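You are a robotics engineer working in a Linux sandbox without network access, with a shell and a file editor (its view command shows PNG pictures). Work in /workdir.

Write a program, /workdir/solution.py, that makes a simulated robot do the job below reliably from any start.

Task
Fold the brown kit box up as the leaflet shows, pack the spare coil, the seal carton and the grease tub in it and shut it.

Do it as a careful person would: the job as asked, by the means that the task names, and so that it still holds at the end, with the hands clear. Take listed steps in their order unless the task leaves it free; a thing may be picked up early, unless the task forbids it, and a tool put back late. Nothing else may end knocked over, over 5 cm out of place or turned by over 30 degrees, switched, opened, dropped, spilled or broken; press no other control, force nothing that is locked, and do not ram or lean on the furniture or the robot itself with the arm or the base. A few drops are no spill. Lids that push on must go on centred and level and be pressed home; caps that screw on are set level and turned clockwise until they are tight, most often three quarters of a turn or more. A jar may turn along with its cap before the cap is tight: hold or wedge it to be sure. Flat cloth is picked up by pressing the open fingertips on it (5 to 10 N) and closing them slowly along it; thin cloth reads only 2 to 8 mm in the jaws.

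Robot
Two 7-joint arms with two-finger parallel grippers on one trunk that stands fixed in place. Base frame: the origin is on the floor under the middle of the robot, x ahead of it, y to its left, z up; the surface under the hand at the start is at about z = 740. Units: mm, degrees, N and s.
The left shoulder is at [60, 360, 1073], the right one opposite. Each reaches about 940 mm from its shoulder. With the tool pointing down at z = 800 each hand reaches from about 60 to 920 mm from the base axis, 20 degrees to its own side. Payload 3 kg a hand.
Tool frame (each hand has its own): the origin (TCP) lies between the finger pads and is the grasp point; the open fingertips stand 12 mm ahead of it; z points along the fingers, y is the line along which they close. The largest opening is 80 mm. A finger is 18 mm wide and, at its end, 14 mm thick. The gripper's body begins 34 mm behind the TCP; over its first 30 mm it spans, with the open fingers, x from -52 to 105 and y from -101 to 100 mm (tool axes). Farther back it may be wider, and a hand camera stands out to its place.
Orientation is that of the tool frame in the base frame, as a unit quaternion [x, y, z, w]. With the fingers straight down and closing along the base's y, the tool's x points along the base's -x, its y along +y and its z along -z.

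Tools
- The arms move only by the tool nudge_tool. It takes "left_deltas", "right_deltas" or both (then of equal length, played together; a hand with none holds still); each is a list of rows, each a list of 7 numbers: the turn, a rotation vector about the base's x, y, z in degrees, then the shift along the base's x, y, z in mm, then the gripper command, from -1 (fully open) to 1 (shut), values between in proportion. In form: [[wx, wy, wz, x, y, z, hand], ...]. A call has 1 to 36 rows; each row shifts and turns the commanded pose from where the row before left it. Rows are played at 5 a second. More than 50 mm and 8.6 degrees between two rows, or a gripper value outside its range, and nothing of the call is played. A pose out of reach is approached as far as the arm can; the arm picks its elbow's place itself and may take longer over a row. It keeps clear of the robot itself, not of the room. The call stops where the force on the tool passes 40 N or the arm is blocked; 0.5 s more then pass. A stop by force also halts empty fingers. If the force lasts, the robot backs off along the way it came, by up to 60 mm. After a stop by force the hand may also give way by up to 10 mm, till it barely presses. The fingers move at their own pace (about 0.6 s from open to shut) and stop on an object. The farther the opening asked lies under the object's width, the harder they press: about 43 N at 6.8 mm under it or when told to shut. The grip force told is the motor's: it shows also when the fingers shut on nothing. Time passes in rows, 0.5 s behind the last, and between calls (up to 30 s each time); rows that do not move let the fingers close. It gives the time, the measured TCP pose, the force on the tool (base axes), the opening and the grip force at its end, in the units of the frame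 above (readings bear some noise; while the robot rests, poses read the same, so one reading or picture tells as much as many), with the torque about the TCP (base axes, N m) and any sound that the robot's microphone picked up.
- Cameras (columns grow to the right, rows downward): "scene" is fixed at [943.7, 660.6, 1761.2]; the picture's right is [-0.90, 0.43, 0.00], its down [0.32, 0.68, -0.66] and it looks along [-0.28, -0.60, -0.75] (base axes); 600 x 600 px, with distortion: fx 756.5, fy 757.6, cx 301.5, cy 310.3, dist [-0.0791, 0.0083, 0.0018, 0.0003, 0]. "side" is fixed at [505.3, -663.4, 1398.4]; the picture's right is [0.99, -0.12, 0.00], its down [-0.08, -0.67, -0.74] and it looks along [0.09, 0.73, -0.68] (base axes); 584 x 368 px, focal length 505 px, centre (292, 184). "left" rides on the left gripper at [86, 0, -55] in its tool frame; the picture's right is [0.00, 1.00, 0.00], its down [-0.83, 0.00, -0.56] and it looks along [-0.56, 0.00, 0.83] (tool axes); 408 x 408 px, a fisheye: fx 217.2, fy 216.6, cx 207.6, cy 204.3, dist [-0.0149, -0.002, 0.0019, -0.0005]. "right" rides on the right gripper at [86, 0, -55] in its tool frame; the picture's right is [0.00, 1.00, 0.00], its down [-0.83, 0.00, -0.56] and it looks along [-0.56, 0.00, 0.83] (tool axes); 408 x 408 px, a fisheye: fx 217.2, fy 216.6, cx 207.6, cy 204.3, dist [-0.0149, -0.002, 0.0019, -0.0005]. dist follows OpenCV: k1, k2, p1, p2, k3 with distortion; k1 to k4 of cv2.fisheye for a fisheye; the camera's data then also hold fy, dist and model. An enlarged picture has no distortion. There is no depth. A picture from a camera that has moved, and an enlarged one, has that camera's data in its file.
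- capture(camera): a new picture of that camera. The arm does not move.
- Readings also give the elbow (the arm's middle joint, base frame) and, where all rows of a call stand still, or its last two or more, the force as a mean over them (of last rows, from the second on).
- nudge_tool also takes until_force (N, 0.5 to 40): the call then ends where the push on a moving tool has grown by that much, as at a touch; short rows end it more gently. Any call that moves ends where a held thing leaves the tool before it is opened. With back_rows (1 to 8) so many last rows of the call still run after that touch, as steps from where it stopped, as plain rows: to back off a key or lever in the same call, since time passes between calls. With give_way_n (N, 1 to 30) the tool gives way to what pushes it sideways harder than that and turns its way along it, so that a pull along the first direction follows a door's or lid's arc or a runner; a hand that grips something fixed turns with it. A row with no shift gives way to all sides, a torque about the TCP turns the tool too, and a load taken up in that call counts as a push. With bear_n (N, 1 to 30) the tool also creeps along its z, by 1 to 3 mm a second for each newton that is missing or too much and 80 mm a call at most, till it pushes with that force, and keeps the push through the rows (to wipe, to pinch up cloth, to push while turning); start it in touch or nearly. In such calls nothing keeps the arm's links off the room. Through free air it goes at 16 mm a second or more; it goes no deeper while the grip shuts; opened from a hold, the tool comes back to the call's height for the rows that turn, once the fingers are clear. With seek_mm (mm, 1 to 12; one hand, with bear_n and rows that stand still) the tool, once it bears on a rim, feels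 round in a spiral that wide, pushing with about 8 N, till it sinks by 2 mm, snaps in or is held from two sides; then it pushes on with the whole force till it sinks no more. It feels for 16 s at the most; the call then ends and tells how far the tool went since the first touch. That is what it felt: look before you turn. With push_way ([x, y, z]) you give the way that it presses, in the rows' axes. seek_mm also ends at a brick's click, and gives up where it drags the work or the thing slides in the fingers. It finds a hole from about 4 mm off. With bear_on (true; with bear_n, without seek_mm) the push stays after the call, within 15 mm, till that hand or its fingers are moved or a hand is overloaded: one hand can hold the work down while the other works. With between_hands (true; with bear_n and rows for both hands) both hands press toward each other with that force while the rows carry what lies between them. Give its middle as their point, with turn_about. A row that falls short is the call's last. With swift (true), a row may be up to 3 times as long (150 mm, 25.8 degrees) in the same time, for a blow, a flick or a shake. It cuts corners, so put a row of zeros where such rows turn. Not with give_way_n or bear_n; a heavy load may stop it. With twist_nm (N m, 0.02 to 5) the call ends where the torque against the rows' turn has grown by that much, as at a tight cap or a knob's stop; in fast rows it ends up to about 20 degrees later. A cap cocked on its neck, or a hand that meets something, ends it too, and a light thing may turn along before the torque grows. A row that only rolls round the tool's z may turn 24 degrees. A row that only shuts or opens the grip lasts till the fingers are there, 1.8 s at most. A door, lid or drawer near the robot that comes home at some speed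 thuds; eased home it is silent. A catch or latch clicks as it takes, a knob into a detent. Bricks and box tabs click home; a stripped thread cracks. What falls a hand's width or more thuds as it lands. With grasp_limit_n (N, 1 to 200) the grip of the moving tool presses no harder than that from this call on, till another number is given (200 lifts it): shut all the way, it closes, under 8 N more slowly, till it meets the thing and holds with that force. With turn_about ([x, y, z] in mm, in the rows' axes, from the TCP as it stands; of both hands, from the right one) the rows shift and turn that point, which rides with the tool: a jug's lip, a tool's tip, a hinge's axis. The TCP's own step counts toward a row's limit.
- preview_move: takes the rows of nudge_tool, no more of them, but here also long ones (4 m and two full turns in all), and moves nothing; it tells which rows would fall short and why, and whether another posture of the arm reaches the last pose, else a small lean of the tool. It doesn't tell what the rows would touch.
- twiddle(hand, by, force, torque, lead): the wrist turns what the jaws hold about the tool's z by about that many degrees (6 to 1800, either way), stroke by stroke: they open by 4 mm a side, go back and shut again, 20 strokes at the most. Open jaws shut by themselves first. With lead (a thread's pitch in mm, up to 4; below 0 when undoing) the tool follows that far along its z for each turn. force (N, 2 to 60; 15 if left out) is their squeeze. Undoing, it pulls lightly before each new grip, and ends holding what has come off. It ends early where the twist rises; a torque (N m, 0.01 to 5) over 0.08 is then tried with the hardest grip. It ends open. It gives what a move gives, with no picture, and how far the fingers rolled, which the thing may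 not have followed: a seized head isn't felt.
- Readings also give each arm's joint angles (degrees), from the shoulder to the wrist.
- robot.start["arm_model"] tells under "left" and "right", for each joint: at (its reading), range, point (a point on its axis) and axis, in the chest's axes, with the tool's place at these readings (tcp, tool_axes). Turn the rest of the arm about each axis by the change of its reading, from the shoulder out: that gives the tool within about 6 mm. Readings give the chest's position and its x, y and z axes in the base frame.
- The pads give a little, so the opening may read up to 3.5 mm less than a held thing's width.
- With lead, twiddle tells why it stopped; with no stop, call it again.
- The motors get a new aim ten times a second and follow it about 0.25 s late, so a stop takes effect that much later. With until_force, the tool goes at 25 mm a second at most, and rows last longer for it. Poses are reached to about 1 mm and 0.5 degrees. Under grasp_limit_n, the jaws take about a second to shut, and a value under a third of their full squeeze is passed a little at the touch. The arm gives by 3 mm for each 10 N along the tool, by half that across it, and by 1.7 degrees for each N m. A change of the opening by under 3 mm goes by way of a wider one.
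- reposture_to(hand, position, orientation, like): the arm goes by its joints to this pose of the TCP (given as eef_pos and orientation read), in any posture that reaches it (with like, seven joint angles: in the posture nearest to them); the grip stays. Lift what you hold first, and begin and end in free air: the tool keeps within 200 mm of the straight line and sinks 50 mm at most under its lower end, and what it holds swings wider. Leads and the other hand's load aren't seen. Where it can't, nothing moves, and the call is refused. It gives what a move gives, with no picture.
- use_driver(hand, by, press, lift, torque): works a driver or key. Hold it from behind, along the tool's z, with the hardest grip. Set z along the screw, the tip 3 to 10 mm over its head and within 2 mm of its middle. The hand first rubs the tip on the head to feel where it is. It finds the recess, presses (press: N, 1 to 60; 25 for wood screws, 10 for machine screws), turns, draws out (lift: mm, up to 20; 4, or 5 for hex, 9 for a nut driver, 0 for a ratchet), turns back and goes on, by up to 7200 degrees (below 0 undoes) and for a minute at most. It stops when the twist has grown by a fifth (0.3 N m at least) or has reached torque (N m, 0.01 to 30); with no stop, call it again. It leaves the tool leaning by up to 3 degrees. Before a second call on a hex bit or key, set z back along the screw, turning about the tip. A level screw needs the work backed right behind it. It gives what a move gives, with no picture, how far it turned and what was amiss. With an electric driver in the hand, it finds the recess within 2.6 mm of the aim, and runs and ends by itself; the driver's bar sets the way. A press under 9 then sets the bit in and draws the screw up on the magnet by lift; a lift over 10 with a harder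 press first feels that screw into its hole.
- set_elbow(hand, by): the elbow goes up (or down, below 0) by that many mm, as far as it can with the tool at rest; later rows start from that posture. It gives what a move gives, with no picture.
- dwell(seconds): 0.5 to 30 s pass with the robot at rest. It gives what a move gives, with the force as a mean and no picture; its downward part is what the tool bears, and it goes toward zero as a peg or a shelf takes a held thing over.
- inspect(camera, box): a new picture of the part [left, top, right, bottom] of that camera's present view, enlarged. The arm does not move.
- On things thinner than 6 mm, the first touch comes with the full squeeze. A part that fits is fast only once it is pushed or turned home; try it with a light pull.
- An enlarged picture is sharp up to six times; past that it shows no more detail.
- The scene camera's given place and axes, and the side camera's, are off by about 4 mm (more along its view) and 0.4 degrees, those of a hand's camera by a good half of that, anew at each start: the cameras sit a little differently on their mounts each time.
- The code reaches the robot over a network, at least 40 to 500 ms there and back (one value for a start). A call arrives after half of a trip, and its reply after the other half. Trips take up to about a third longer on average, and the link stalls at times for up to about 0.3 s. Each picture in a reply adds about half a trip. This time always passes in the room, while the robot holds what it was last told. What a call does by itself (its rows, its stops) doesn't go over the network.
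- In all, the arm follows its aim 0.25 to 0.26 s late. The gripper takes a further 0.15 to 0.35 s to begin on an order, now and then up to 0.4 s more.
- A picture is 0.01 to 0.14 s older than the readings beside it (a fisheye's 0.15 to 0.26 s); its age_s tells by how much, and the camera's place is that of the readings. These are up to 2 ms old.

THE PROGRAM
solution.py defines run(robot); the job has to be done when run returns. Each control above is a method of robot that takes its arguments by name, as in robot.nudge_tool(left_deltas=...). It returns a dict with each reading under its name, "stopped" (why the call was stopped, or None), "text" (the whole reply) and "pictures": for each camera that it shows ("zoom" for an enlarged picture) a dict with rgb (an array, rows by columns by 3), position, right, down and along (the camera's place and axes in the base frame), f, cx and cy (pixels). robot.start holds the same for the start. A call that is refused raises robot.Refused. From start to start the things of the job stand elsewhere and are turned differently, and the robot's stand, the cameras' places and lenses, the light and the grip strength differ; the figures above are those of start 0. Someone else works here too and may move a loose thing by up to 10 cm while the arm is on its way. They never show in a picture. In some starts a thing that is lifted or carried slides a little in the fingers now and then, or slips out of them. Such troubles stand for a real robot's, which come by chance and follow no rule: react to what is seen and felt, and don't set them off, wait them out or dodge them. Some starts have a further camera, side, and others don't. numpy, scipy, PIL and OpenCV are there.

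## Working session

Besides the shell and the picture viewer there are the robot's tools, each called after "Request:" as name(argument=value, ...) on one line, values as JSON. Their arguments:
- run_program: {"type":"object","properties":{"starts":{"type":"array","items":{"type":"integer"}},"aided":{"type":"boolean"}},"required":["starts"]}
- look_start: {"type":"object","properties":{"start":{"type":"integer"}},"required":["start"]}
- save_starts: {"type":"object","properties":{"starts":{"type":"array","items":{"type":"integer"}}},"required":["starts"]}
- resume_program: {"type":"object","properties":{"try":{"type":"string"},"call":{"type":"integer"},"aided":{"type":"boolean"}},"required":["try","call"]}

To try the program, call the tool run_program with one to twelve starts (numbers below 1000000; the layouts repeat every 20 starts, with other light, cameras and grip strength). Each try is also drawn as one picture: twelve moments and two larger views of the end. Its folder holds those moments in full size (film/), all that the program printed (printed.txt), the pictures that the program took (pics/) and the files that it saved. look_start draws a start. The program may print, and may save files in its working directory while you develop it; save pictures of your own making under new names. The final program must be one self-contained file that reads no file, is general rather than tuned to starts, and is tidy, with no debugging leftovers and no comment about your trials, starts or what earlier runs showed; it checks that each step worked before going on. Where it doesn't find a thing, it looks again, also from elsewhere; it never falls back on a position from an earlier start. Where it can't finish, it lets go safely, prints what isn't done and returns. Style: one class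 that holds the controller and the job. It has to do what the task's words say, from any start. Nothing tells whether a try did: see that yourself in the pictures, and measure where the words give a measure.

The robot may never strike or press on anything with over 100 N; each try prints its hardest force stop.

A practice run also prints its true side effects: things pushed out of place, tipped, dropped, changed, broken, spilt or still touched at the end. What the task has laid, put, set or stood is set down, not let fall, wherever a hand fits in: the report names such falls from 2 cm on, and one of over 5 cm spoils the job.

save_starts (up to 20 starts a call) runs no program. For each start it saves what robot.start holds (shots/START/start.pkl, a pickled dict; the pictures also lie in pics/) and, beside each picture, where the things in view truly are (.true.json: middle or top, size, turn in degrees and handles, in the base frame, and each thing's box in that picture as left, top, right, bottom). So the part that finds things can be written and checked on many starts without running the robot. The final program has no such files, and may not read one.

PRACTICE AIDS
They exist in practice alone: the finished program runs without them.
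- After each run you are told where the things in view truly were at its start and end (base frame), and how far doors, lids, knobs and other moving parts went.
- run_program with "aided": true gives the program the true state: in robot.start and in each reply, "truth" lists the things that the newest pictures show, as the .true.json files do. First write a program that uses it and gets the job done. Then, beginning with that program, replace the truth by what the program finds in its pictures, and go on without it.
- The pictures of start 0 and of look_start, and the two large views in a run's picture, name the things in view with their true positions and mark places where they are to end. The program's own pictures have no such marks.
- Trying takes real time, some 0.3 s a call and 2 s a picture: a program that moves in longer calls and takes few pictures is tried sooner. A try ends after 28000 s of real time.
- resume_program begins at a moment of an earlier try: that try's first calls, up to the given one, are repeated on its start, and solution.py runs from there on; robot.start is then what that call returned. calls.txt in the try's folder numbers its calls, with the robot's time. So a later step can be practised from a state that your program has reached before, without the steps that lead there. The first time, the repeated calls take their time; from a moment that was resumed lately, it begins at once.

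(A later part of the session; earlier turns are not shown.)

```bash
cd /workdir && sed -n 900,1341p solution.py
```

```text
        if flat:
            self.lift_edge('right', hinge, 180, length, 38, rotation, hold, 7)
        else:
            hold()
        self.travel({'right': at(length + 8, 10)}, 40)
        self.go('right', at(length + 4, 5.5), step=1.5, still=1)
        self.skim('right')
        self.creep('right', U, 5, 14, .25)
        self.go('right', [at(length * cos(fold) - 1, max(1.5, length * sin(fold) - 16))
                          for fold in range(15, 61, 5)], step=3, still=2)
        self.go('right', self.shifted('right', -55 * U), step=6)

    def roll_front(self):
        """Stands the front wall up and rolls its inner half over the ears, between the open fingers."""
        def outside(fold, gap=0):
            opening = np.interp(fold, (55, 70), (0, 34))
            rotation = posture(90, np.interp(fold, (20, 50), (0, 15)), 180)
            reach = np.interp(fold, (30, 65), (68, 75.4)) + 94 * cos(fold) + gap
            return pose((-reach, 42, max(5, 94 * sin(fold) - 18)), rotation, opening,
                        foremost(rotation, U, 13 + opening / 2))

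        def rolling(fold):
            lean = min(15, (150 - fold) / 3)
            rotation, outer = posture(90, lean, 180), 13 * (fold < 90 - lean)
            crease = -69 * U + 44.9 * Z + 6.1 * steep(90 - min(fold, 80))
            point = crease + (25 - fold / 25 + outer) * steep(90 - fold) + HALF * steep(180 - fold)
            return pose(point + 42 * V, rotation, 34, foremost(rotation, U, 17 + outer))

        self.clicks = 0
        self.square_sides()
        self.hold_down('right', (160, -20), posture(0, 15, 0), 78)
        self.look('left')
        self.travel({'left': outside(15, 12)})
        for panel in (*FRONT, 'left front ear', 'right front ear'):
            self.expect(panel, 90)
        self.go('left', [outside(fold) for fold in range(15, 76, 5)], step=3)
        self.go('left', [rolling(fold) for fold in range(0, 151, 10)], step=3, still=2)
        self.go('left', pose((-64, 42, 18), posture(90), 34), step=2, still=2)
        self.rise('right')
        self.park('right')
        self.go('left', pose((-64, 42, 10), posture(90), 34), step=1, still=2)
        self.grip('left', 20)
        self.pinch('left', 6, 10.5)
        self.press_front()

    def press_front(self):
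        """Pushes the rolled wall down, first in the left hand and then at its other end, till both tabs click."""
        if self.where('left')[2] > 100:
            self.seize_front_wall()
        self.grip('left', 0, 3, grasp_limit_n=20)
        for _ in range(9):
            missing = 36 - self.force('left')[2]
            if missing < 3 or self.clicks > 1:
                break
            self.go('left', self.shifted('left', -min(2.5, .25 * missing) * Z), step=.5, still=2)
        self.go('left', self.shifted('left', 2 * Z), step=.5, still=2, grasp_limit_n=9)
        rotation = posture(-90, 12, -90)
        self.travel({'right': standing(np.array([-65, -120, 70]), rotation)})
        self.go('right', standing(np.array([-65, -58, 54]), rotation), step=8)
        self.creep('right', -Z, 30, 20, .3)
        self.go('right', [self.shifted('right', shift) for shift in (4 * Z, 16 * Z, 24 * Z - 60 * V)], step=10)
        self.park('right')

    def unroll_front(self):
        """Lays a front wall that has sprung back half rolled out flat, so that it can be rolled afresh."""
        start, *stroke = [pose((u, 0, z), posture(180)) for u, z in ((-35, 48), (-100, 45), (-140, 4.5))]
        self.hold_down('right', (160, -20), posture(0, 15, 0), 78)
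        self.travel({'left': start}, 130)
        for panel in FRONT:
            self.expect(panel, 15)
        self.go('left', stroke, step=4)
        self.wait(5)

    def wall_grip(self, opening, tilt, height=13):
        """The left hand astride the front wall of a tray that is reared by `tilt`."""
        return reared(pose((-66, 42, height), posture(90), opening), tilt)

    def seize_front_wall(self):
        tilt = self.fold['floor']
        self.park('right')
        self.travel({'left': self.wall_grip(44, tilt, 80)}, 190)
        self.go('left', self.wall_grip(44, tilt), step=8, still=1)
        self.pinch('left', 6, 11.5)
        self.unsure |= {'floor', 'back wall'}
        return tilt

    def slide_tray(self, stage, tilt):
        """Takes the tray that the left hand holds to a workplace, and sets it straight."""
        self.set_frame(self.workplace(stage), 0)
        self.go('left', self.wall_grip(0, tilt), step=6, swing=2, still=2)

    def fold_back_wall(self):
        """Tips the tray upright over the back wall. It then rests half reared, with the lid flat."""
        first = self.seize_front_wall()
        self.slide_tray('rearing', first)
        self.fold.update({'floor': 38, 'back wall': 0})
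        self.go('left', [self.wall_grip(0, tilt) for tilt in np.linspace(first, 86, 25)[1:]], still=2)
        self.wait(6)
        self.go('left', [self.wall_grip(0, tilt) for tilt in range(84, 43, -4)], still=2)
        self.slide_tray('reared', 43)
        self.grip('left', 40)
        self.go('left', self.wall_grip(40, 43, 75), step=10)
        self.rise('left', 210)

    def fold_wing(self, hand):
        side = SIDE[hand]
        self.crease(hand, hand + ' wing', (198, 77.5 * side), 90 * side, 34.5, WING,
                    posture(0), posture(90 * side, 10, 90 * side),
                    lambda: self.hold_down(OTHER[hand], (200, -54 * side), posture(-90 * side, 18, -90 * side), 40))

    def fold_flap(self):
        self.crease('right', 'flap', (240.5, -50), 0, 34, FLAP, posture(-90, 12, -90), posture(-90, 12, -90),
                    lambda: self.hold_down('left', (190, 45), posture(90, 18, 90), 30, 28), 17)

    def lower_tray(self):
        """Sets the tray back on its floor, wholly on the table."""
        tilt = self.seize_front_wall()
        self.slide_tray('packing', tilt)
        self.fold.update({'floor': 0, 'back wall': self.fold['back wall'] + tilt})
        self.go('left', [self.wall_grip(0, at) for at in np.linspace(tilt, 0, 14)[1:]], still=2)
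        self.grip('left', 34)

    def surroundings(self, thing):
        """Points of the box, of the other things and of what may stand beyond the line, from a thing's foot."""
        foot = np.r_[self.things[thing], TABLE_Z]
        others = [np.r_[self.things[other], TABLE_Z + 27] + 28 * level(way)
                  for other in SIZE.keys() - {thing} for way in range(0, 360, 30)]
        beyond = [(foot[0] + x, self.limits['left'] + 50, TABLE_Z + 60) for x in range(-120, 121, 10)]
        return np.r_[folded(self.shape())[:, 0], others, beyond] - foot

    def roomiest_grip(self, thing, yaw):
        """The gap around the best grip, and its camera direction, span, opening and tip height."""
        length, breadth, _ = SIZE[thing]
        grips = {CARTON: [(yaw + 90, length), (yaw, breadth)], COIL: [(yaw, breadth), (yaw + 90, length)],
                 TUB: [(camera, breadth) for camera in (180, 90, 135, 225)]}[thing]
        points = self.surroundings(thing)

        def gap(grip):
            across, along, height = abs(points @ turn(Z, grip[0])).T
            fingers = np.maximum(along - grip[2] / 2 - 14, across - 10)[height > grip[3]]
            body = np.maximum(along - 101, across - 52)[height > grip[3] + 44]
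            return min(3, *fingers, *body)

        best = max([(180 + wrap(camera, 180), span, min(80, span + spare), tips)
                    for tips in (8, 17) for camera, span in grips for spare in (28, 14)], key=gap)
        return gap(best), *best

    def draw_clear(self, hand, thing):
        """Presses on a thing that stands too close to others for a grip, and draws it away from them."""
        points = self.surroundings(thing)
        points = points[points[:, 2] > 8, :2]
        x, y = -np.linalg.norm(points, axis=1) ** -4 @ points
        way, start = np.degrees(np.arctan2(y, x)), self.things[thing]
        end = np.clip(start + 50 * level(way)[:2], np.add((self.limits['near'], self.limits['right']), 30),
                      (np.inf, self.limits['left'] - 15))
        self.travel({hand: self.local(standing(np.r_[start, TABLE_Z + 55],
                                               posture(180 + wrap(way, 180), 12, way)))}, 150)
        self.touch_down(hand)
        self.creep(hand, -Z, 5, 8, .3)
        self.go(hand, self.shifted(hand, np.r_[end - start, 0] @ self.axes), step=4, still=2)
        self.rise(hand, 130)
        self.things[thing] = end

    def pick_up(self, hand, thing):
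        """Grips a thing and lifts it a little; tells its span there, and how high it is held."""
        self.park(OTHER[hand])
        middle, yaw = self.locate(hand, thing)
        gap, camera, span, opening, tips = self.roomiest_grip(thing, yaw)
        if gap < 1.5:
            self.draw_clear(hand, thing)
            middle, yaw = self.locate(hand, thing)
            _, camera, span, opening, tips = self.roomiest_grip(thing, yaw)

        def over(height, opening):
            return self.local(pose((*middle, TABLE_Z + height), posture(camera), opening))

        if not self.sight(hand, thing, over(62, 80)) or np.linalg.norm(self.things[thing] - middle) > 14:
            raise InterruptedError('the ' + thing + ' has moved')
        self.go(hand, over(40, opening), step=8, still=2)
        if not self.go(hand, over(tips, opening), step=5, until_force=8):
            raise InterruptedError('a finger lands on the ' + thing)
        self.pinch(hand, 20, span + 10, 20)
        self.carrier = hand
        self.rise(hand, 48 + tips)
        return span, tips

    def carry(self, hand, thing, route, height=0):
        for goal in route:
            self.travel({hand: goal}, max(height, goal[0][2]), still=2)
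            self.things[thing] = self.measured(hand)[0][:2]
            if self.width(hand) < 20:
                self.carrier = None
                raise InterruptedError('the ' + thing + ' has slipped out')

    def set_down(self, hand, thing, route, tips):
        """Stands a thing at the end of a route, or back where it was if it meets something there."""
        home = self.shifted(hand)
        self.carry(hand, thing, route)
        if self.touch_down(hand) > tips + 12:
            self.carry(hand, thing, [*route[-2::-1], home], route[-1][0][2] + 8)
            self.touch_down(hand)
        self.let_go(hand)
        self.rise(hand, 110)

    def hand_for(self, thing):
        return 'left' if self.things[thing][1] > self.workplace('folding')[1] else 'right'

    def turn_left(self):
        """How far the blank has still to turn. If it lies the wrong way round, its lid goes by the right."""
        return wrap(-self.yaw - 40) + 40

    def room(self, spots):
        """How far these spots are from where the blank will sweep and the hands will work."""
        place = self.workplace('folding')
        start, end = self.origin[:2], place
        sweep = ([(start + k * (end - start), self.yaw) for k in np.linspace(0, 1, 12)]
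                 + [(end, self.yaw + k * self.turn_left()) for k in np.linspace(0, 1, 30)])
        gaps = [abs(spots[:, 1] - place[1]) - 150]
        for middle, yaw in sweep:
            u, v = turn(Z, -yaw)[:2, :2] @ (spots - middle).T
            gaps.append(np.min([np.hypot(np.maximum(abs(u - mid) - length, 0), np.maximum(abs(v) - width, 0))
                                for mid, length, width in ((56, 219, 80), (50, 172, 125))], axis=0))
        return np.min(gaps, axis=0)

    def in_the_way(self, thing):
        return self.room(self.things[thing][None])[0] < (38 if self.fold['left side'] > 60 else 45)

    def move_aside(self, thing):
        hand, limits = self.hand_for(thing), self.limits
        spots = np.mgrid[limits['near'] + 40:limits['near'] + 400:10,
                         limits['right'] + 35:limits['left'] - 35:5].reshape(2, -1).T
        cost = np.linalg.norm(spots - self.things[thing], axis=1) + 20 * np.maximum(62 - self.room(spots), 0)
        for other in SIZE.keys() - {thing}:
            cost += 20 * np.maximum(110 - np.linalg.norm(spots - self.things[other], axis=1), 0)
        cost += 20 * np.maximum(SIDE[hand] * (self.workplace('folding')[1] - spots[:, 1]), 0)
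        cost += 20 * np.maximum(abs(spots[:, 0] - 500) - 200, 0)
        spot = spots[cost.argmin()]
        _, tips = self.pick_up(hand, thing)
        self.set_down(hand, thing, [self.local(pose((*spot, TABLE_Z + 36 + tips), posture(-90 * SIDE[hand])))], tips)

    def in_box(self, thing):
        return (self.axes.T @ (np.r_[self.things[thing], 0] - self.origin))[:2]

    def is_packed(self, thing):
        return self.is_locked() and (abs(self.in_box(thing)) < (58, 72)).all()

    def free_place(self, thing):
        """The spot nearest to a thing's place where it and the fingers clear the walls and the other things."""
        spots = np.mgrid[-44:48:2, -50:52:2].reshape(2, -1).T
        needs = np.add(FOOTPRINT[thing], (0, 17))
        gaps = [np.min((62, 80) - abs(spots - (2, 0)) - needs, axis=1)]
        gaps += [np.max(abs(spots - self.in_box(other)) - needs - FOOTPRINT[other], axis=1)
                 for other in SIZE if self.is_packed(other)]
        return spots[np.argmin(np.linalg.norm(spots - PLACE[thing], axis=1) - 10 * np.min(gaps, axis=0).clip(max=4))]

    def pack(self, thing):
        """Carries a thing low to the side of the box, and only just over the wall into it."""
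        hand = self.hand_for(thing)
        u, v = self.free_place(thing)
        span, tips = self.pick_up(hand, thing)
        beside = self.where(hand)[1]
        if thing == CARTON and span < SIZE[thing][0]:
            route = [(u, beside, 36)]
        else:
            route = [(u, beside, 36), (u, 135 * np.sign(beside), 36), (u, v, 52)]
        self.set_down(hand, thing, [pose(point + tips * Z, posture(180)) for point in route], tips)

    def swing_lid(self):
        """The right hand swings the lid over till the flap is near the front wall; the left steadies the tray."""
        slant, creased = posture(180, 35, 180), self.fold['lid'] > 20
        start = self.lid_angle() - 3

        def on_lid(angle):
            if creased:     # pushed near its crease, it takes the back wall along
                wall, reach, lean = np.interp(angle, (start, 150), (self.fold['back wall'], 90)), 35, 45
            else:
                wall, reach = min(angle - self.fold['lid'], 90), np.interp(angle, (75, 120, 155), (108, 90, 38))
                lean = np.interp(angle, (35, 60, 80, 130), (7, 15, 15, 40))
            rotation, normal = posture(0, lean), steep(angle - 90)
            root = 69 * U + HALF * (Z + normal) + 43.5 * steep(wall)
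            point = reach * steep(angle) if angle >= 75 or creased else 129 * steep(angle) + 14 * rotation[:, 2]
            return pose(root + point, rotation, 50, foremost(rotation, -normal, 0))

        def astride(height, opening):
            return pose((-28, 81.5, 25) + height * steep(125), slant, opening)

        def ahead(u, z):
            return pose((u, 0, z), slant, 50, foremost(slant, U, 0))

        position, rotation, opening = on_lid(start)
        self.travel({'left': astride(50, 30), 'right': (position + 16 * U, rotation, opening)},
                    max(165, self.box_height() + 35))
        self.go('left', astride(0, 30), step=6, still=1)
        self.pinch('left', 1, 5)
        self.unsure |= {'back wall', 'lid', 'flap'}
        self.go('right', [on_lid(angle) for angle in np.linspace(start, 120, 30)], step=8, still=2)
        self.grip('left', 22)
        self.go('left', [astride(45, 22), ahead(-100, 75), ahead(-90, 40)], step=12)
        self.go('left', ahead(-71, 38), step=2)
        self.go('right', [on_lid(angle) for angle in range(123, 158, 2)], step=4, still=2)
        self.go('left', [ahead(-100, 42), ahead(-100, 112)], step=8)

    def shut_lid(self):
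        """The left hand, a finger on the flap and one on the lid, tucks the flap in; the right backs the wall."""
        slant, backing = posture(90, 22, 180), posture(0, 40)

        def behind(u, z):
            return pose((u, 0, z), backing, 50, foremost(backing, -U, 0))

        def on_flap(lid, flap, gap=0):
            point = (69 * U + 44.9 * Z + 128 * steep(lid) + 16 * steep(lid + flap)
                     + (HALF + gap) * steep(lid + flap - 90))
            return pose(point, slant, 30, (0, -15 - 13 * (lid + flap < 202), 12))

        flap, self.pressed = self.fold['flap'], False
        self.swing_lid()
        self.travel({'left': on_flap(155, flap, 14)}, 135)
        self.go('left', on_flap(155, flap, -1), step=2, still=1)
        self.go('right', [self.shifted('right', 14 * steep(65)), behind(88, 70), behind(80, 38)], step=8)
        self.go('right', behind(70.4, 38), step=2, still=1)
        self.go('left', [on_flap(156, at) for at in np.linspace(flap, 85, 6)], step=1.2)
        for lid, flap in ((158, 105), (161, 112), (165, 112), (168, 106)):
            self.go('left', on_flap(lid, flap), step=1.2, still=1)
        self.go('right', [behind(85, 40), behind(110, 120)], step=8)
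        self.go('left', self.shifted('left', (-21, 0, -5)), step=1.5, still=1)
        self.grip('left', 44)
        self.press_lid()

    def press_lid(self):
        """Presses a lid whose flap is tucked in all the way down, and gives it time to show that it stays."""
        def on_lid(angle):
            return pose(69 * U + 46.3 * Z + 112 * steep(angle), posture(90, 22, 180), 44, (0, 22, 12))

        if self.where('left')[2] > 100:
            self.travel({'left': on_lid(158)}, 135)
        self.unsure |= {'back wall', 'lid'}
        for angle in (172, 175, 177, 179, 181):
            self.go('left', on_lid(angle), step=1, still=2)
            if self.force('left')[2] > 15:
                break
        self.wait(3)
        self.fold.update({'back wall': 88, 'lid': 92, 'flap': 88})
        self.go('left', self.shifted('left', 45 * steep(112)), step=2)
        self.wait(5)
        self.pressed = True

    def box_height(self):
        return folded(self.shape())[:, 0, 2].max() - TABLE_Z

    def lid_angle(self):
        """How far the lid has swung up from the table; it is shut at 180."""
        return self.fold['back wall'] + self.fold['lid']

    def is_flat(self):
        return max(self.fold.values()) < 12

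    def is_locked(self):
        return self.fold['front wall'] > 80 and self.fold['wall top'] + self.fold['inner wall'] > 150

    def to_do(self):
        """The steps that the last look shows as not yet done, in their order: name, tries allowed, action."""
        fold = self.fold
        loose = [thing for thing in SIZE if not self.is_packed(thing)]
        for thing in filter(self.in_the_way, loose):
            if self.tries[name := f'move the {thing} aside'] < 5:
                yield name, 5, partial(self.move_aside, thing)
        if not self.is_locked():
            if self.is_flat() and not any(self.mount[hand].any() for hand in HANDS):
                if not self.lies_at(self.workplace('folding')):
                    yield 'lay the blank straight', 14, self.drag_blank
                yield 'check the cameras', 3, self.calibrate
            for hand in HANDS[::-1]:
                if fold[hand + ' side'] < (88 if max(fold[f'{hand} {end} ear'] for end in ENDS) < 20 else 60):
                    yield f'fold the {hand} side', 8, partial(self.fold_side, hand)
            for hand in HANDS:
                for end in ENDS:
                    if fold[f'{hand} {end} ear'] < EAR_LEAST[end]:
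                        yield f'fold the {hand} {end} ear', 6, partial(self.fold_ear, hand, end)
            if 30 < fold['front wall'] < 80:
                yield 'lay the front wall out again', 4, self.unroll_front
            if self.front_height() < 18:
                yield 'raise the front wall', 8, self.raise_front
            yield 'lock the front wall', 4, self.roll_front
        if self.clicks < 2 and self.tries[name := 'press the front wall home'] < 2:
            yield name, 2, self.press_front
        if len(loose) == len(SIZE) and (min(fold['left wing'], fold['right wing']) < 80 or fold['flap'] < FLAP - 14):
            if fold['floor'] < 22:
                yield 'fold the back wall', 9, self.fold_back_wall
            for hand in HANDS:
                if fold[hand + ' wing'] < 86:
                    yield f'fold the {hand} wing', 8, partial(self.fold_wing, hand)
            yield 'fold the flap', 8, self.fold_flap
        if self.lid_angle() < 162:
            if fold['floor'] > 6 or not self.lies_at(self.workplace('packing'), 1.5):
                yield 'set the tray down', 6, self.lower_tray
            for thing in loose:
                yield f'pack the {thing}', 8, partial(self.pack, thing)
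            yield 'shut the lid', 5, self.shut_lid
        if self.lid_angle() < 174 or not self.pressed:
            yield 'press the lid home', 3, self.press_lid

    def attempt(self, action):
        """Does a step, frees the hands whether it went through or not, and looks at what has come of it."""
        try:
            action()
            for hand in self.by_load():
                self.release(hand, 110)
        except InterruptedError:
            self.recover()
        for _ in range(3):
            try:
                self.look()
                break
            except InterruptedError:
                self.recover()
        else:
            raise RuntimeError('the hands cannot get to where they see the box')
        for hand in HANDS:
            if self.elbow_aside(hand) > 35:
                self.reset_arm(hand)

    def run(self):
        name = 'find the box and its contents'
        try:
            self.survey()
            while step := next(self.to_do(), None):
                name, allowed, action = step
                if self.tries[name] == allowed:
                    raise RuntimeError(f'{allowed} tries have failed')
                self.attempt(action)
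                self.tries[name] += 1
        except (RuntimeError, InterruptedError, self.robot.Refused) as trouble:
            self.recover()
            print(f'The job is not done. Could not {name}, nor do what follows it: {trouble}.')
        else:
            print('The box is folded, packed and shut.')
            if self.clicks < 2:
                print('The tabs of its front wall were not both heard to click home.')


def run(robot):
    KitBoxJob(robot).run()
```

```bash
cd /workdir/runs/062_start425 && ls; ls pics | wc -l; ls pics | tail -12; sed -n 300,470p calls.txt | cut -c1-190
```

```text
calls.txt
film
film.png
pics
printed.txt
solution.py
120
456_left.json
456_left.png
477_left.json
477_left.png
478_right.json
478_right.png
492_left.json
492_left.png
512_left.json
512_left.png
513_right.json
513_right.png
300 595.7 s nudge_tool
301 596.9 s nudge_tool
302 598.3 s nudge_tool
303 601.2 s nudge_tool
304 602.8 s nudge_tool
305 606.1 s nudge_tool
306 607.3 s nudge_tool
307 609.0 s nudge_tool
308 610.6 s nudge_tool
309 612.2 s nudge_tool
310 613.5 s nudge_tool
311 615.6 s nudge_tool
312 615.7 s capture
313 621.2 s nudge_tool
314 622.5 s nudge_tool
315 630.1 s nudge_tool
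316 637.9 s nudge_tool
317 640.8 s nudge_tool
318 643.2 s nudge_tool
319 645.7 s nudge_tool
320 649.1 s nudge_tool
321 652.2 s nudge_tool
322 653.9 s nudge_tool
323 655.7 s nudge_tool
324 658.4 s nudge_tool
325 661.2 s nudge_tool
326 664.0 s nudge_tool
327 666.7 s nudge_tool
328 669.5 s nudge_tool
329 672.2 s nudge_tool
330 675.0 s nudge_tool
331 677.8 s nudge_tool
332 680.5 s nudge_tool
333 683.3 s nudge_tool
334 685.2 s nudge_tool
335 687.2 s nudge_tool
336 689.0 s nudge_tool
337 690.9 s nudge_tool
338 693.1 s reposture_to
339 696.2 s reposture_to
340 699.7 s nudge_tool
341 699.8 s capture
342 699.9 s capture
343 704.0 s nudge_tool
344 705.2 s nudge_tool
345 707.1 s nudge_tool
346 708.7 s nudge_tool
347 710.2 s nudge_tool
348 711.6 s nudge_tool
349 712.8 s nudge_tool
350 715.7 s nudge_tool
351 716.9 s nudge_tool
352 723.9 s nudge_tool
353 729.4 s dwell
354 731.4 s nudge_tool
355 733.5 s nudge_tool
356 737.3 s nudge_tool
357 737.3 s capture
358 737.5 s capture
359 740.3 s nudge_tool
360 741.5 s nudge_tool
361 743.1 s nudge_tool
362 746.0 s nudge_tool
363 747.6 s nudge_tool
364 751.0 s nudge_tool
365 752.1 s nudge_tool
366 754.1 s nudge_tool
367 755.6 s nudge_tool
368 757.2 s nudge_tool
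369 758.8 s nudge_tool
370 759.9 s nudge_tool
371 762.0 s nudge_tool
372 762.1 s capture
373 767.6 s nudge_tool
374 769.0 s nudge_tool
375 776.3 s nudge_tool
376 784.1 s nudge_tool
377 787.0 s nudge_tool
378 789.4 s nudge_tool
379 791.4 s nudge_tool
380 794.7 s nudge_tool
381 797.5 s nudge_tool
382 799.5 s nudge_tool
383 801.6 s nudge_tool
384 803.6 s nudge_tool
385 805.5 s nudge_tool
386 807.3 s nudge_tool
387 809.2 s nudge_tool
388 811.4 s reposture_to
389 814.3 s reposture_to
390 817.9 s nudge_tool
391 818.0 s capture
392 818.1 s capture
393 821.2 s nudge_tool
394 822.3 s nudge_tool
395 823.7 s nudge_tool
396 826.6 s nudge_tool
397 828.2 s nudge_tool
398 831.6 s nudge_tool
399 832.9 s nudge_tool
400 834.8 s nudge_tool
401 836.4 s nudge_tool
402 838.0 s nudge_tool
403 839.3 s nudge_tool
404 840.5 s nudge_tool
405 842.4 s nudge_tool
406 842.5 s capture
407 848.3 s nudge_tool
408 849.6 s nudge_tool
409 857.2 s nudge_tool
410 865.0 s nudge_tool
411 867.9 s nudge_tool
412 870.3 s nudge_tool
413 872.3 s nudge_tool
414 875.8 s nudge_tool
415 878.6 s nudge_tool
416 880.4 s nudge_tool
417 882.5 s nudge_tool
418 884.5 s nudge_tool
419 886.4 s nudge_tool
420 888.2 s nudge_tool
421 890.1 s nudge_tool
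422 892.1 s reposture_to
423 895.0 s reposture_to
424 898.6 s nudge_tool
425 898.7 s capture
426 898.8 s capture
427 901.8 s nudge_tool
428 902.9 s nudge_tool
429 904.5 s nudge_tool
430 907.5 s nudge_tool
431 909.0 s nudge_tool
432 912.6 s nudge_tool
433 913.8 s nudge_tool
434 915.5 s nudge_tool
435 917.1 s nudge_tool
436 918.6 s nudge_tool
437 920.2 s nudge_tool
438 921.3 s nudge_tool
439 923.5 s nudge_tool
440 923.6 s capture
441 929.2 s nudge_tool
442 930.6 s nudge_tool
443 938.1 s nudge_tool
444 945.9 s nudge_tool
445 948.9 s nudge_tool
446 951.2 s nudge_tool
447 953.2 s nudge_tool
448 956.7 s nudge_tool
449 959.4 s nudge_tool
450 961.2 s nudge_tool
451 963.4 s nudge_tool
452 965.3 s nudge_tool
453 967.3 s nudge_tool
454 969.0 s nudge_tool
455 971.0 s nudge_tool
456 973.1 s reposture_to
457 976.0 s reposture_to
458 979.6 s nudge_tool
459 979.7 s capture
460 979.8 s capture
461 983.8 s reposture_to
462 986.9 s reposture_to
```

```bash
cd /workdir/runs/062_start425 && ls pics | grep png | tr '\n' ' '; echo; sed -n 235,300p calls.txt | tr '\n' ';'; ls film; cat ../../dev/last.py; cat ../../dev/build.sh; cat ../../dev/e.py
```

```text
000_left.png 000_right.png 000_scene.png 000_side.png 002_left.png 003_right.png 007_left.png 010_left.png 024_left.png 025_right.png 030_left.png 033_left.png 050_left.png 051_right.png 055_left.png 058_left.png 071_left.png 072_right.png 087_left.png 089_right.png 091_left.png 092_right.png 095_left.png 096_right.png 098_left.png 099_right.png 136_right.png 148_left.png 149_right.png 189_left.png 200_left.png 201_right.png 209_left.png 221_left.png 222_right.png 232_left.png 244_left.png 245_right.png 252_right.png 263_left.png 264_right.png 275_right.png 286_left.png 287_right.png 342_left.png 343_right.png 357_left.png 388_left.png 389_right.png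 405_left.png 406_right.png 421_left.png 441_left.png 442_right.png 456_left.png 477_left.png 478_right.png 492_left.png 512_left.png 513_right.png 
235 482.3 s capture;236 485.9 s nudge_tool;237 487.3 s nudge_tool;238 491.1 s nudge_tool;239 495.6 s nudge_tool;240 499.2 s dwell;241 502.1 s nudge_tool;242 504.1 s nudge_tool;243 506.3 s nudge_tool;244 510.2 s nudge_tool;245 510.3 s capture;246 510.4 s capture;247 513.4 s nudge_tool;248 514.7 s nudge_tool;249 516.5 s nudge_tool;250 518.0 s nudge_tool;251 519.2 s nudge_tool;252 521.3 s nudge_tool;253 522.8 s nudge_tool;254 524.8 s nudge_tool;255 526.4 s nudge_tool;256 527.9 s nudge_tool;257 529.3 s nudge_tool;258 530.2 s nudge_tool;259 531.8 s nudge_tool;260 533.3 s nudge_tool;261 534.7 s nudge_tool;262 536.1 s nudge_tool;263 537.4 s nudge_tool;264 538.6 s nudge_tool;265 540.0 s nudge_tool;266 541.1 s nudge_tool;267 542.3 s nudge_tool;268 543.8 s nudge_tool;269 545.4 s nudge_tool;270 546.9 s nudge_tool;271 548.5 s nudge_tool;272 550.1 s nudge_tool;273 551.9 s nudge_tool;274 552.8 s nudge_tool;275 553.8 s nudge_tool;276 555.3 s nudge_tool;277 557.1 s nudge_tool;278 558.2 s nudge_tool;279 559.4 s nudge_tool;280 560.6 s nudge_tool;281 561.7 s nudge_tool;282 562.9 s nudge_tool;283 563.8 s nudge_tool;284 565.4 s nudge_tool;285 567.0 s nudge_tool;286 568.5 s nudge_tool;287 570.1 s nudge_tool;288 571.6 s nudge_tool;289 573.2 s nudge_tool;290 574.4 s nudge_tool;291 575.5 s nudge_tool;292 576.7 s nudge_tool;293 583.4 s nudge_tool;294 586.0 s nudge_tool;295 587.8 s nudge_tool;296 589.9 s nudge_tool;297 592.7 s nudge_tool;298 592.8 s capture;299 592.9 s capture;300 595.7 s nudge_tool;00_0s.png
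01_43s.png
02_71s.png
03_112s.png
04_169s.png
05_240s.png
06_298s.png
07_420s.png
08_583s.png
09_762s.png
10_848s.png
11_987s.png
import sys,glob,cv2,numpy as np
tiles=[]
for d in sys.argv[1:]:
    p=sorted(glob.glob(d+'/pics/*_left.png'))
    row=[cv2.resize(cv2.imread(f)[90:330,84:324],(260,260)) for f in p[-2:]]
    t=np.hstack(row); cv2.putText(t,d.split('start')[-1],(4,20),0,.7,(0,0,255),2); tiles.append(t)
while len(tiles)%3: tiles.append(0*tiles[0])
cv2.imwrite('/tmp/m.png',np.vstack([np.hstack(tiles[i:i+3]) for i in range(0,len(tiles),3)]))
#!/bin/bash
# usage: build.sh [dev files...] ; final program when none are given
cd /workdir; cat src/*.py > solution.py
[ $# -gt 0 ] && cat dev/trace.py "$@" >> solution.py
python3 -m py_compile solution.py
def run(robot): launch(Trace, robot)
```

```bash
cd /workdir/runs/062_start425 && python3 -c "
import cv2,numpy as np
n=['342_left','343_right','357_left','388_left','389_right','405_left','406_right','421_left','441_left','442_right','512_left','513_right']
t=[]
for k in n:
    im=cv2.imread('pics/'+k+'.png')[40:340,54:354]
    im=cv2.resize(im,(450,450),interpolation=cv2.INTER_CUBIC)
    im=(255*(im/255.)**.75).astype('uint8')
    cv2.putText(im,k,(4,20),0,.7,(0,0,255),2); t.append(im)
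cv2.imwrite('/tmp/m.png',np.vstack([np.hstack(t[i:i+4]) for i in (0,4,8)]))
"; cat ../../dev/trace.py
```

```text
# ======================= dev harness
import os, re, sys, pickle, traceback, contextlib
np.set_printoptions(precision=1, suppress=True, linewidth=200)
START = int(os.getcwd().split('start')[-1]) if 'start' in os.getcwd() else 0
TN = {'lid flap': 'flap', 'left lid wing': 'left wing', 'right lid wing': 'right wing'}
def short(k): return 'fl' if k == 'floor' else ''.join(w[0] for w in k.split())
class Trace(KitBoxJob):
    verbose = False; most_fails = 9
    def __init__(s, robot):
        s.T = {}; s.shown = {}; s.n = 0; s.fails = 0; s.seen = Counter()
        super().__init__(robot); s.eat(robot.start)
    def eat(s, r):
        for t in r.get('truth', []) or []:
            k = t['name'].replace('brown kit box', '').strip(); s.T[TN.get(k, k)] = t
    def true_pose(s):
        b = s.T['']; yaw = s.yaw + wrap(b['yaw'] + 90 - s.yaw, 180)
        return np.array(b['centre']) + level(yaw) * 69 * (cos(b['tilt']) - 1), yaw, b['tilt']
    def true_folds(s):
        f = {k: t['now'] for k, t in s.T.items() if 'now' in t and k in PANELS}
        if '' in s.T:
            f['floor'] = s.T['']['tilt']
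            if 'back wall' in f: f['back wall'] -= f['floor']
        return f
    def off(s):
        if '' not in s.T: return ''
        c, yaw, tilt = s.true_pose(); d = s.axes.T @ (c - s.origin); return f'd{d[0]:.0f},{d[1]:.0f},{wrap(yaw - s.yaw):.0f}'
    def say(s, tag, force=False):
        ch = {k: v for k, v in s.true_folds().items() if abs(v - s.shown.get(k, 0)) > 2.5}
        if not (ch or force): return
        s.shown.update(ch)
        F = ' '.join(h[0].upper() + ','.join(f'{x:.0f}' for x in s.force(h)) for h in HANDS if np.linalg.norm(s.force(h)) > 2.4)
        print(f"{s.reading['time_s']:.0f}", tag, '|', *[f'{short(k)}={v:.0f}' for k, v in sorted(ch.items())], '|', s.off(), F, *[l for l in s.reading['text'].splitlines() if 'heard' in l], flush=True)
    def caller(s):
        f = sys._getframe(2)
        while f.f_code.co_name in ('go', 'grip', 'travel', 'move', 'rise', 'creep', 'pinch', 'park', 'wait', 'views_from', 'margin'): f = f.f_back
        return f'{f.f_code.co_name}:{f.f_lineno}'
    def swivel(s, h):
        m = s.robot.start['arm_model'][h]; R = np.eye(3); t = np.zeros(3); P = []; A = []
        for at, p, x, a in zip(m['at'], m['point'], m['axis'], s.reading[h + '_joint angles']):
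            p = R @ p + t; x = R @ x; P.append(p); A.append(x); D = turn(x, a - at); R = D @ R; t = D @ (t - p) + p
        w = P[4] + A[4] * (A[4] @ (P[5] - P[4])); sh = P[0] + A[0] * (A[0] @ (P[1] - P[0])); d = (w - sh) / np.linalg.norm(w - sh)
        side = np.cross(Z, d); side /= np.linalg.norm(side); e = P[3] - sh
        return SIDE[h] * np.degrees(np.arctan2(e @ side, e @ np.cross(d, side)))
    def arms(s): return 'sw' + ','.join(f'{s.swivel(h):.0f}' for h in HANDS)
    def margin(s, goals):
        if len(goals) > 1 or max(s.where(h)[2] for h in HANDS) > 140: return
        h, = goals; d = s.measured(OTHER[h])[0] - s.measured(h)[0]; d[2] = 0
        if np.linalg.norm(d) > 330: return
        if np.linalg.norm(s.where(h) - s.probed) < 12: return
        s.probed = s.where(h); d *= 4 / np.linalg.norm(d); out = []
        for w in (d, (0, -4 * SIDE[h], 0), (0, 0, 4)):
            t = s.robot.preview_move(**{h + '_deltas': [[0, 0, 0, *map(float, w), 0]] * 6})['text']
            m = re.search(r'row (\d+): [a-z ]*other arm', t); out.append(4 * int(m[1]) if m else 99)
        if min(out) < 99: print(f"{s.reading['time_s']:.0f} ~g", s.caller(), h, out, s.where(h).round(), s.arms(), flush=True)
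    probed = 0
    def move(s, goals, **kw):
        try: ok = super().move(goals, **kw)
        except InterruptedError as e:
            s.eat(s.reading); s.say('!m ' + s.caller() + ' ' + str(e)[:170].replace('the force on the tool passed its limit', 'F') + ' '.join(l[60:170] for l in s.reading['text'].splitlines() if 'out of reach' in l) + ' '.join(str(s.where(h).round()) for h in goals) + s.arms(), True); raise
        s.eat(s.reading); s.say(s.caller(), 'heard' in s.reading['text'] or s.verbose); s.margin(goals); return ok
    def attempt(s, action):
        name = next(s.to_do())[0]; s.seen[name] += 1
        if s.seen[name] > 1 and 'straight' not in name:
            s.fails += 1
            if s.fails > s.most_fails: raise RuntimeError('too many')
        s.say('## ' + name + (' AGAIN' if s.seen[name] > 1 else '') + f' @{s.origin[0]:.0f},{s.origin[1]:.0f},{s.yaw:.0f} ' + s.arms(), True)
        def act():
            try: action()
            except InterruptedError as e:
                if not str(e).startswith(('stopped', 'out of')): s.say('!! ' + str(e)[:60] + f" w={s.width('left')},{s.width('right')}", True)
                raise
        super().attempt(act)
    def picture(s, hand):
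        r = s.robot.capture(camera=hand); s.eat(r); return s.prepared(hand, r['pictures'][hand])
    def keep(s, kind, views, **more):
        s.n += 1; keys = ('position', 'right', 'down', 'along', 'f', 'cx', 'cy', 'fy', 'dist', 'rgb', 'hand')
        pickle.dump(dict(kind=kind, pics=[{k: v[k] for k in keys} for v in views], T=dict(s.T), true=s.true_folds(), pose=s.true_pose() if '' in s.T else None, origin=s.origin, yaw=s.yaw, fold=dict(s.fold), unsure=set(s.unsure), things=dict(s.things), mount=dict(s.mount), colour=dict(s.table_colour), limits=s.limits, **more), open(f'v{s.n:03d}_{kind}.pkl', 'wb'))
    def fit_box(s, views):
        s.keep('box', views); uns = set(s.unsure); ok = super().fit_box(views); t = s.true_folds()
        s.share = s.refine(views, s.shape(), np.r_[.01, np.zeros(len(PANELS) + 2)])[0]
        bad = [p for p in t if abs(t[p] - s.fold[p]) > 11 + 4 * (p == 'wall top') and (p in uns or len(views) > 1)]
        print(f"{s.reading['time_s']:.0f} {'?v' if bad or not ok else '  '} v{s.n} n{len(views)} {s.share:.2f}", s.off(), *[f"{short(p)}={s.fold[p]:.0f}" + (f'/{t[p]:.0f}' if p in t else '') for p in PANELS if p in uns or p in bad], flush=True)
        return ok
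    def find_thing(s, view, thing, over=False):
        r = super().find_thing(view, thing, over)
        if sys._getframe(1).f_code.co_name == 'sight':
            s.keep('thing', [view], thing=thing); t = s.T.get(thing)
            print(f"{s.reading['time_s']:.0f}    v{s.n}", thing, over, r and (r[0], round(r[1])), t and (t['centre'], t['yaw'], t['tilt']), flush=True)
        return r
    def roomiest_grip(s, thing, yaw):
        r = super().roomiest_grip(thing, yaw)
        if r[0] < 3: print('!! gap', thing, np.round(r))
        return r
    def touch_down(s, hand):
        r = super().touch_down(hand); print('!! touch' if r > 21 else 'touch', round(r, 1), round(s.width(hand), 1)); return r
    def reset_arm(s, hand):
        a = s.elbow_aside(hand), s.swivel(hand); super().reset_arm(hand); print('reset', hand, np.round(a), round(s.swivel(hand)))
    def calibrate(s): super().calibrate(); print('mounts', *s.mount.values(), s.limits)
    def zoom(s, name, pt=(0, 0, 40), r=150, cam='scene'):
        p = s.robot.start['pictures'][cam]
        d = s.origin + s.axes @ pt - p['position']; z = d @ p['along']; x = p['cx'] + p['f'] * (d @ p['right']) / z; y = p['cy'] + p['f'] * (d @ p['down']) / z; k = r * p['f'] / z
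        h, w = p['rgb'].shape[:2]; r = s.robot.inspect(camera=cam, box=[int(max(0, x - k)), int(max(0, y - k)), int(min(w, x + k)), int(min(h, y + k))])
        s.eat(r); cv2.imwrite(name + '.png', list(r['pictures'].values())[0]['rgb'][:, :, ::-1])
def launch(cls, robot):
    with open('log.txt', 'w') as f, contextlib.redirect_stdout(f):
        try:
            j = cls(robot); j.run(); j.shown = {}; j.say('END', True)
        except Exception: print(traceback.format_exc())
```

View /tmp/m.png

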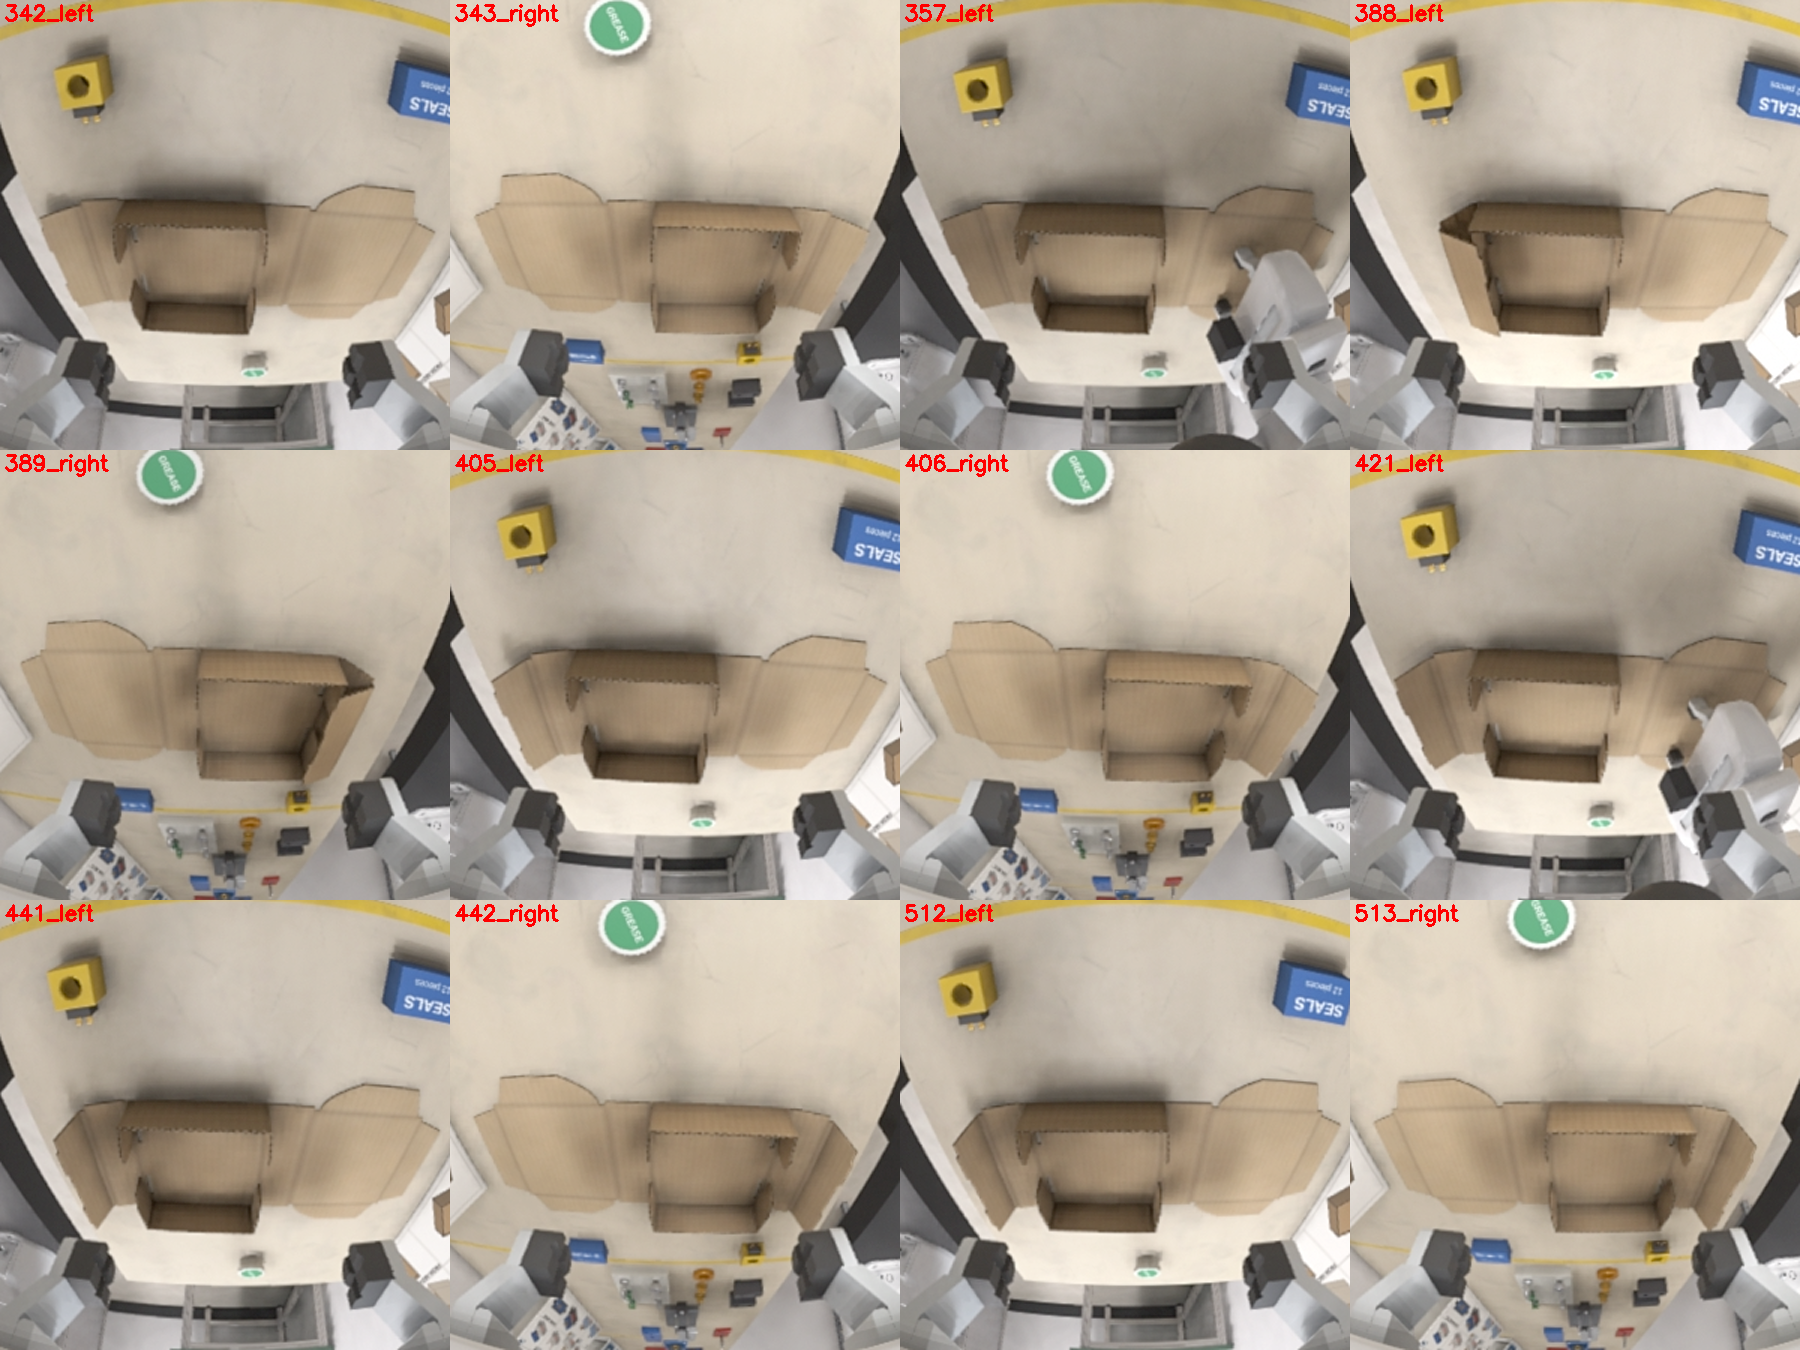

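```bash
cd /workdir/runs && grep -l "lock the front wall AGAIN\|lay the front wall" */log.txt | tr '\n' ' '; echo; grep -c "## lock the front wall" */log.txt | awk -F: '$2>0' | wc -l; grep -H "do not hold" */log.txt | cut -c1-170 | tail -20; ls ../dev
```

```text
047_start209/log.txt 052_start275/log.txt 053_start280/log.txt 053_start281/log.txt 053_start282/log.txt 053_start283/log.txt 053_start295/log.txt 054_start280/log.txt 054_start282/log.txt 054_start289/log.txt 054_start295/log.txt 055_start280/log.txt 055_start282/log.txt 055_start295/log.txt 057_start358/log.txt 
106
046_start61/log.txt:847 !! the fingers do not hold what t w=2.6,78.2 | | d1,0,0 
047_start201/log.txt:1264 !! the fingers do not hold what they should w=5.4,50.6 | | d-14,6,13 L-3,9,1 R3,-7,4
047_start209/log.txt:63 !! the fingers do not hold what they should w=0.0,79.8 | | d-1,-5,-0 
047_start209/log.txt:653 !! the fingers do not hold what they should w=2.8,77.7 | | d2,-1,-0 
047_start211/log.txt:1291 !! the fingers do not hold what they should w=0.0,79.7 | | d142,-1,-0 
047_start211/log.txt:1323 !! the fingers do not hold what they should w=0.0,79.7 | | d142,-1,-0 
047_start211/log.txt:1355 !! the fingers do not hold what they should w=0.0,79.7 | | d142,-1,-0 
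052_start262/log.txt:1472 !! the fingers do not hold what they should w=5.4,50.7 | | d-11,4,11 L-1,4,2 R1,-3,2
053_start280/log.txt:1016 !! the fingers do not hold what they should w=28.2,77.6 | | d16,3,-0 
053_start280/log.txt:1140 !! the fingers do not hold what they should w=27.9,77.4 | | d16,0,-0 
053_start280/log.txt:1341 !! the fingers do not hold what they should w=29.2,78.5 | | d29,-0,-0 L-2,-1,14
053_start282/log.txt:1142 !! the fingers do not hold what they should w=42.8,78.2 | | d3,-3,-0 L-2,2,34
053_start282/log.txt:1258 !! the fingers do not hold what they should w=24.4,78.3 | | d14,-1,-0 L-0,-0,3
053_start282/log.txt:1376 !! the fingers do not hold what they should w=22.4,77.6 | | d14,-2,-0 
053_start283/log.txt:882 !! the fingers do not hold what they should w=30.2,78.3 | | d19,2,-0 L-1,0,4
053_start283/log.txt:1053 !! the fingers do not hold what they should w=22.2,77.6 | | d7,2,-1 
053_start295/log.txt:832 !! the fingers do not hold what they should w=19.8,78.0 | | d10,-0,-1 L-0,1,7
053_start295/log.txt:948 !! the fingers do not hold what they should w=38.8,78.1 | | d4,-2,-1 L1,3,35
053_start295/log.txt:1061 !! the fingers do not hold what they should w=38.8,77.8 | | d5,-1,0 L-0,3,34
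059_start376/log.txt:X the fingers do not hold what they should time_s: 843.4
base.py
binj.sh
build.sh
cam.py
e.py
e1.py
e2.py
e3.py
e4.py
fails.sh
final_056.py
final_058.py
final_062.py
fk.py
last.py
late.py
log.sh
lv.py
mk.sh
mont.py
over.py
pm.py
pv.py
reg.py
src_046
src_047
src_050
src_052
src_056
src_057
src_062
steps.py
stub.py
sub.py
t1.py
t2.py
trace.py
tt.py
vb.py
vc.py
ve.py
ve2.py
vi.py
vo.py
vo2.py
vs.py
vt.py
```

```bash
cd /workdir/runs && awk '/## raise the front wall/,/## fold the back wall/' 061_start405/log.txt | cut -c1-170; awk '/## lock the front wall/,/## fold the back wall/' 061_start400/log.txt | cut -c1-170
```

```text
570 ## raise the front wall @442,-59,-3 sw-0,2 | | d1,0,0 
609 lift_edge:788 | fw=4 | d2,-2,0 L-0,2,21 R-5,-2,0
612 lift_edge:788 | fw=-0 | d2,-2,0 L-0,2,20
653 raise_front:908 | fw=20 iw=13 wt=49 | d4,-2,1 L4,0,19 R-3,-0,0
656 raise_front:910 | fw=4 iw=-0 wt=22 | d4,-2,1 L2,0,20
666    v22 n2 1.00 d1,-0,0 fw=3/4 wt=19/22 iw=4/-0
666 ## lock the front wall @443,-60,-2 sw-2,2 | | d1,-0,0 
676 square_sides:878 | ls=92 rs=92 | d1,1,0 L-1,4,0 R-0,-3,0
696    v23 n1 0.86 d1,0,0
712 roll_front:935 | fl=4 fw=27 iw=11 wt=58 | d2,1,-1 L-3,0,2 R-3,-2,21
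723 roll_front:936 | fl=0 fw=87 iw=39 lfe=89 rfe=89 wt=94 | d1,1,0 L9,-2,4 R-4,-2,20
727 roll_front:937 | iw=50 wt=98 | d1,1,0 L3,0,4 R-3,-2,20
729 roll_front:938 | iw=40 | d-9,2,0 L-0,1,2
736 roll_front:940 | iw=47 | d-8,1,0 L-1,-0,3
738 roll_front:941 | iw=62 | d-4,1,0 
741 roll_front:942 | fw=90 iw=109 wt=71 | d2,0,0 L-1,0,4
749 press_front:954 | iw=101 wt=80 | d3,0,0 L-4,2,22 heard: click, click
776 press_front:959 | iw=96 wt=85 | d3,0,0 L1,-1,4 R-1,1,25
793    v24 n2 1.00 d1,-0,0 fw=90/89 wt=92/86 iw=90/94 lfe=93/90 rfe=93/90
793 ## fold the back wall @446,-59,-2 sw-1,-2 | | d1,-0,0 
609 ## lock the front wall @512,-1,0 sw2,4 | | d0,1,-0 
618 square_sides:878 | ls=92 rs=92 | d-1,-0,-0 L-1,4,-1 R1,-4,-0
634    v24 n1 0.86 d-1,2,-0
650 roll_front:935 | fw=44 iw=9 wt=37 | d0,2,-0 L-2,-1,1 R-2,-1,20
660 roll_front:936 | fw=89 iw=33 lfe=90 rfe=90 wt=98 | d0,2,-0 L9,-2,3 R-2,-0,20
663 roll_front:937 | iw=49 | d0,2,-0 L3,1,3 R-2,0,19
665 roll_front:938 | iw=42 | d-9,1,-0 
672 roll_front:940 | iw=49 | d-10,1,-0 
675 roll_front:941 | iw=73 wt=89 | d-5,1,-0 
677 roll_front:942 | iw=109 wt=71 | d0,-0,-0 L-0,-1,3
685 press_front:954 | iw=105 wt=76 | d1,-0,-0 L-4,5,21
687 press_front:954 | iw=100 wt=80 | d1,-0,-0 L-5,3,24 heard: click, click
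709 press_front:959 | iw=98 wt=83 | d2,1,-0 L2,-1,6 R-3,-4,20
714 press_front:960 | iw=95 wt=86 | d2,1,1 L0,1,7
725    v25 n2 1.00 d-0,1,-1 fw=89/89 wt=92/85 iw=90/94 lfe=81/90 rfe=93/90
725 ## fold the back wall @517,-1,1 sw3,7 | | d-0,1,-1 
```

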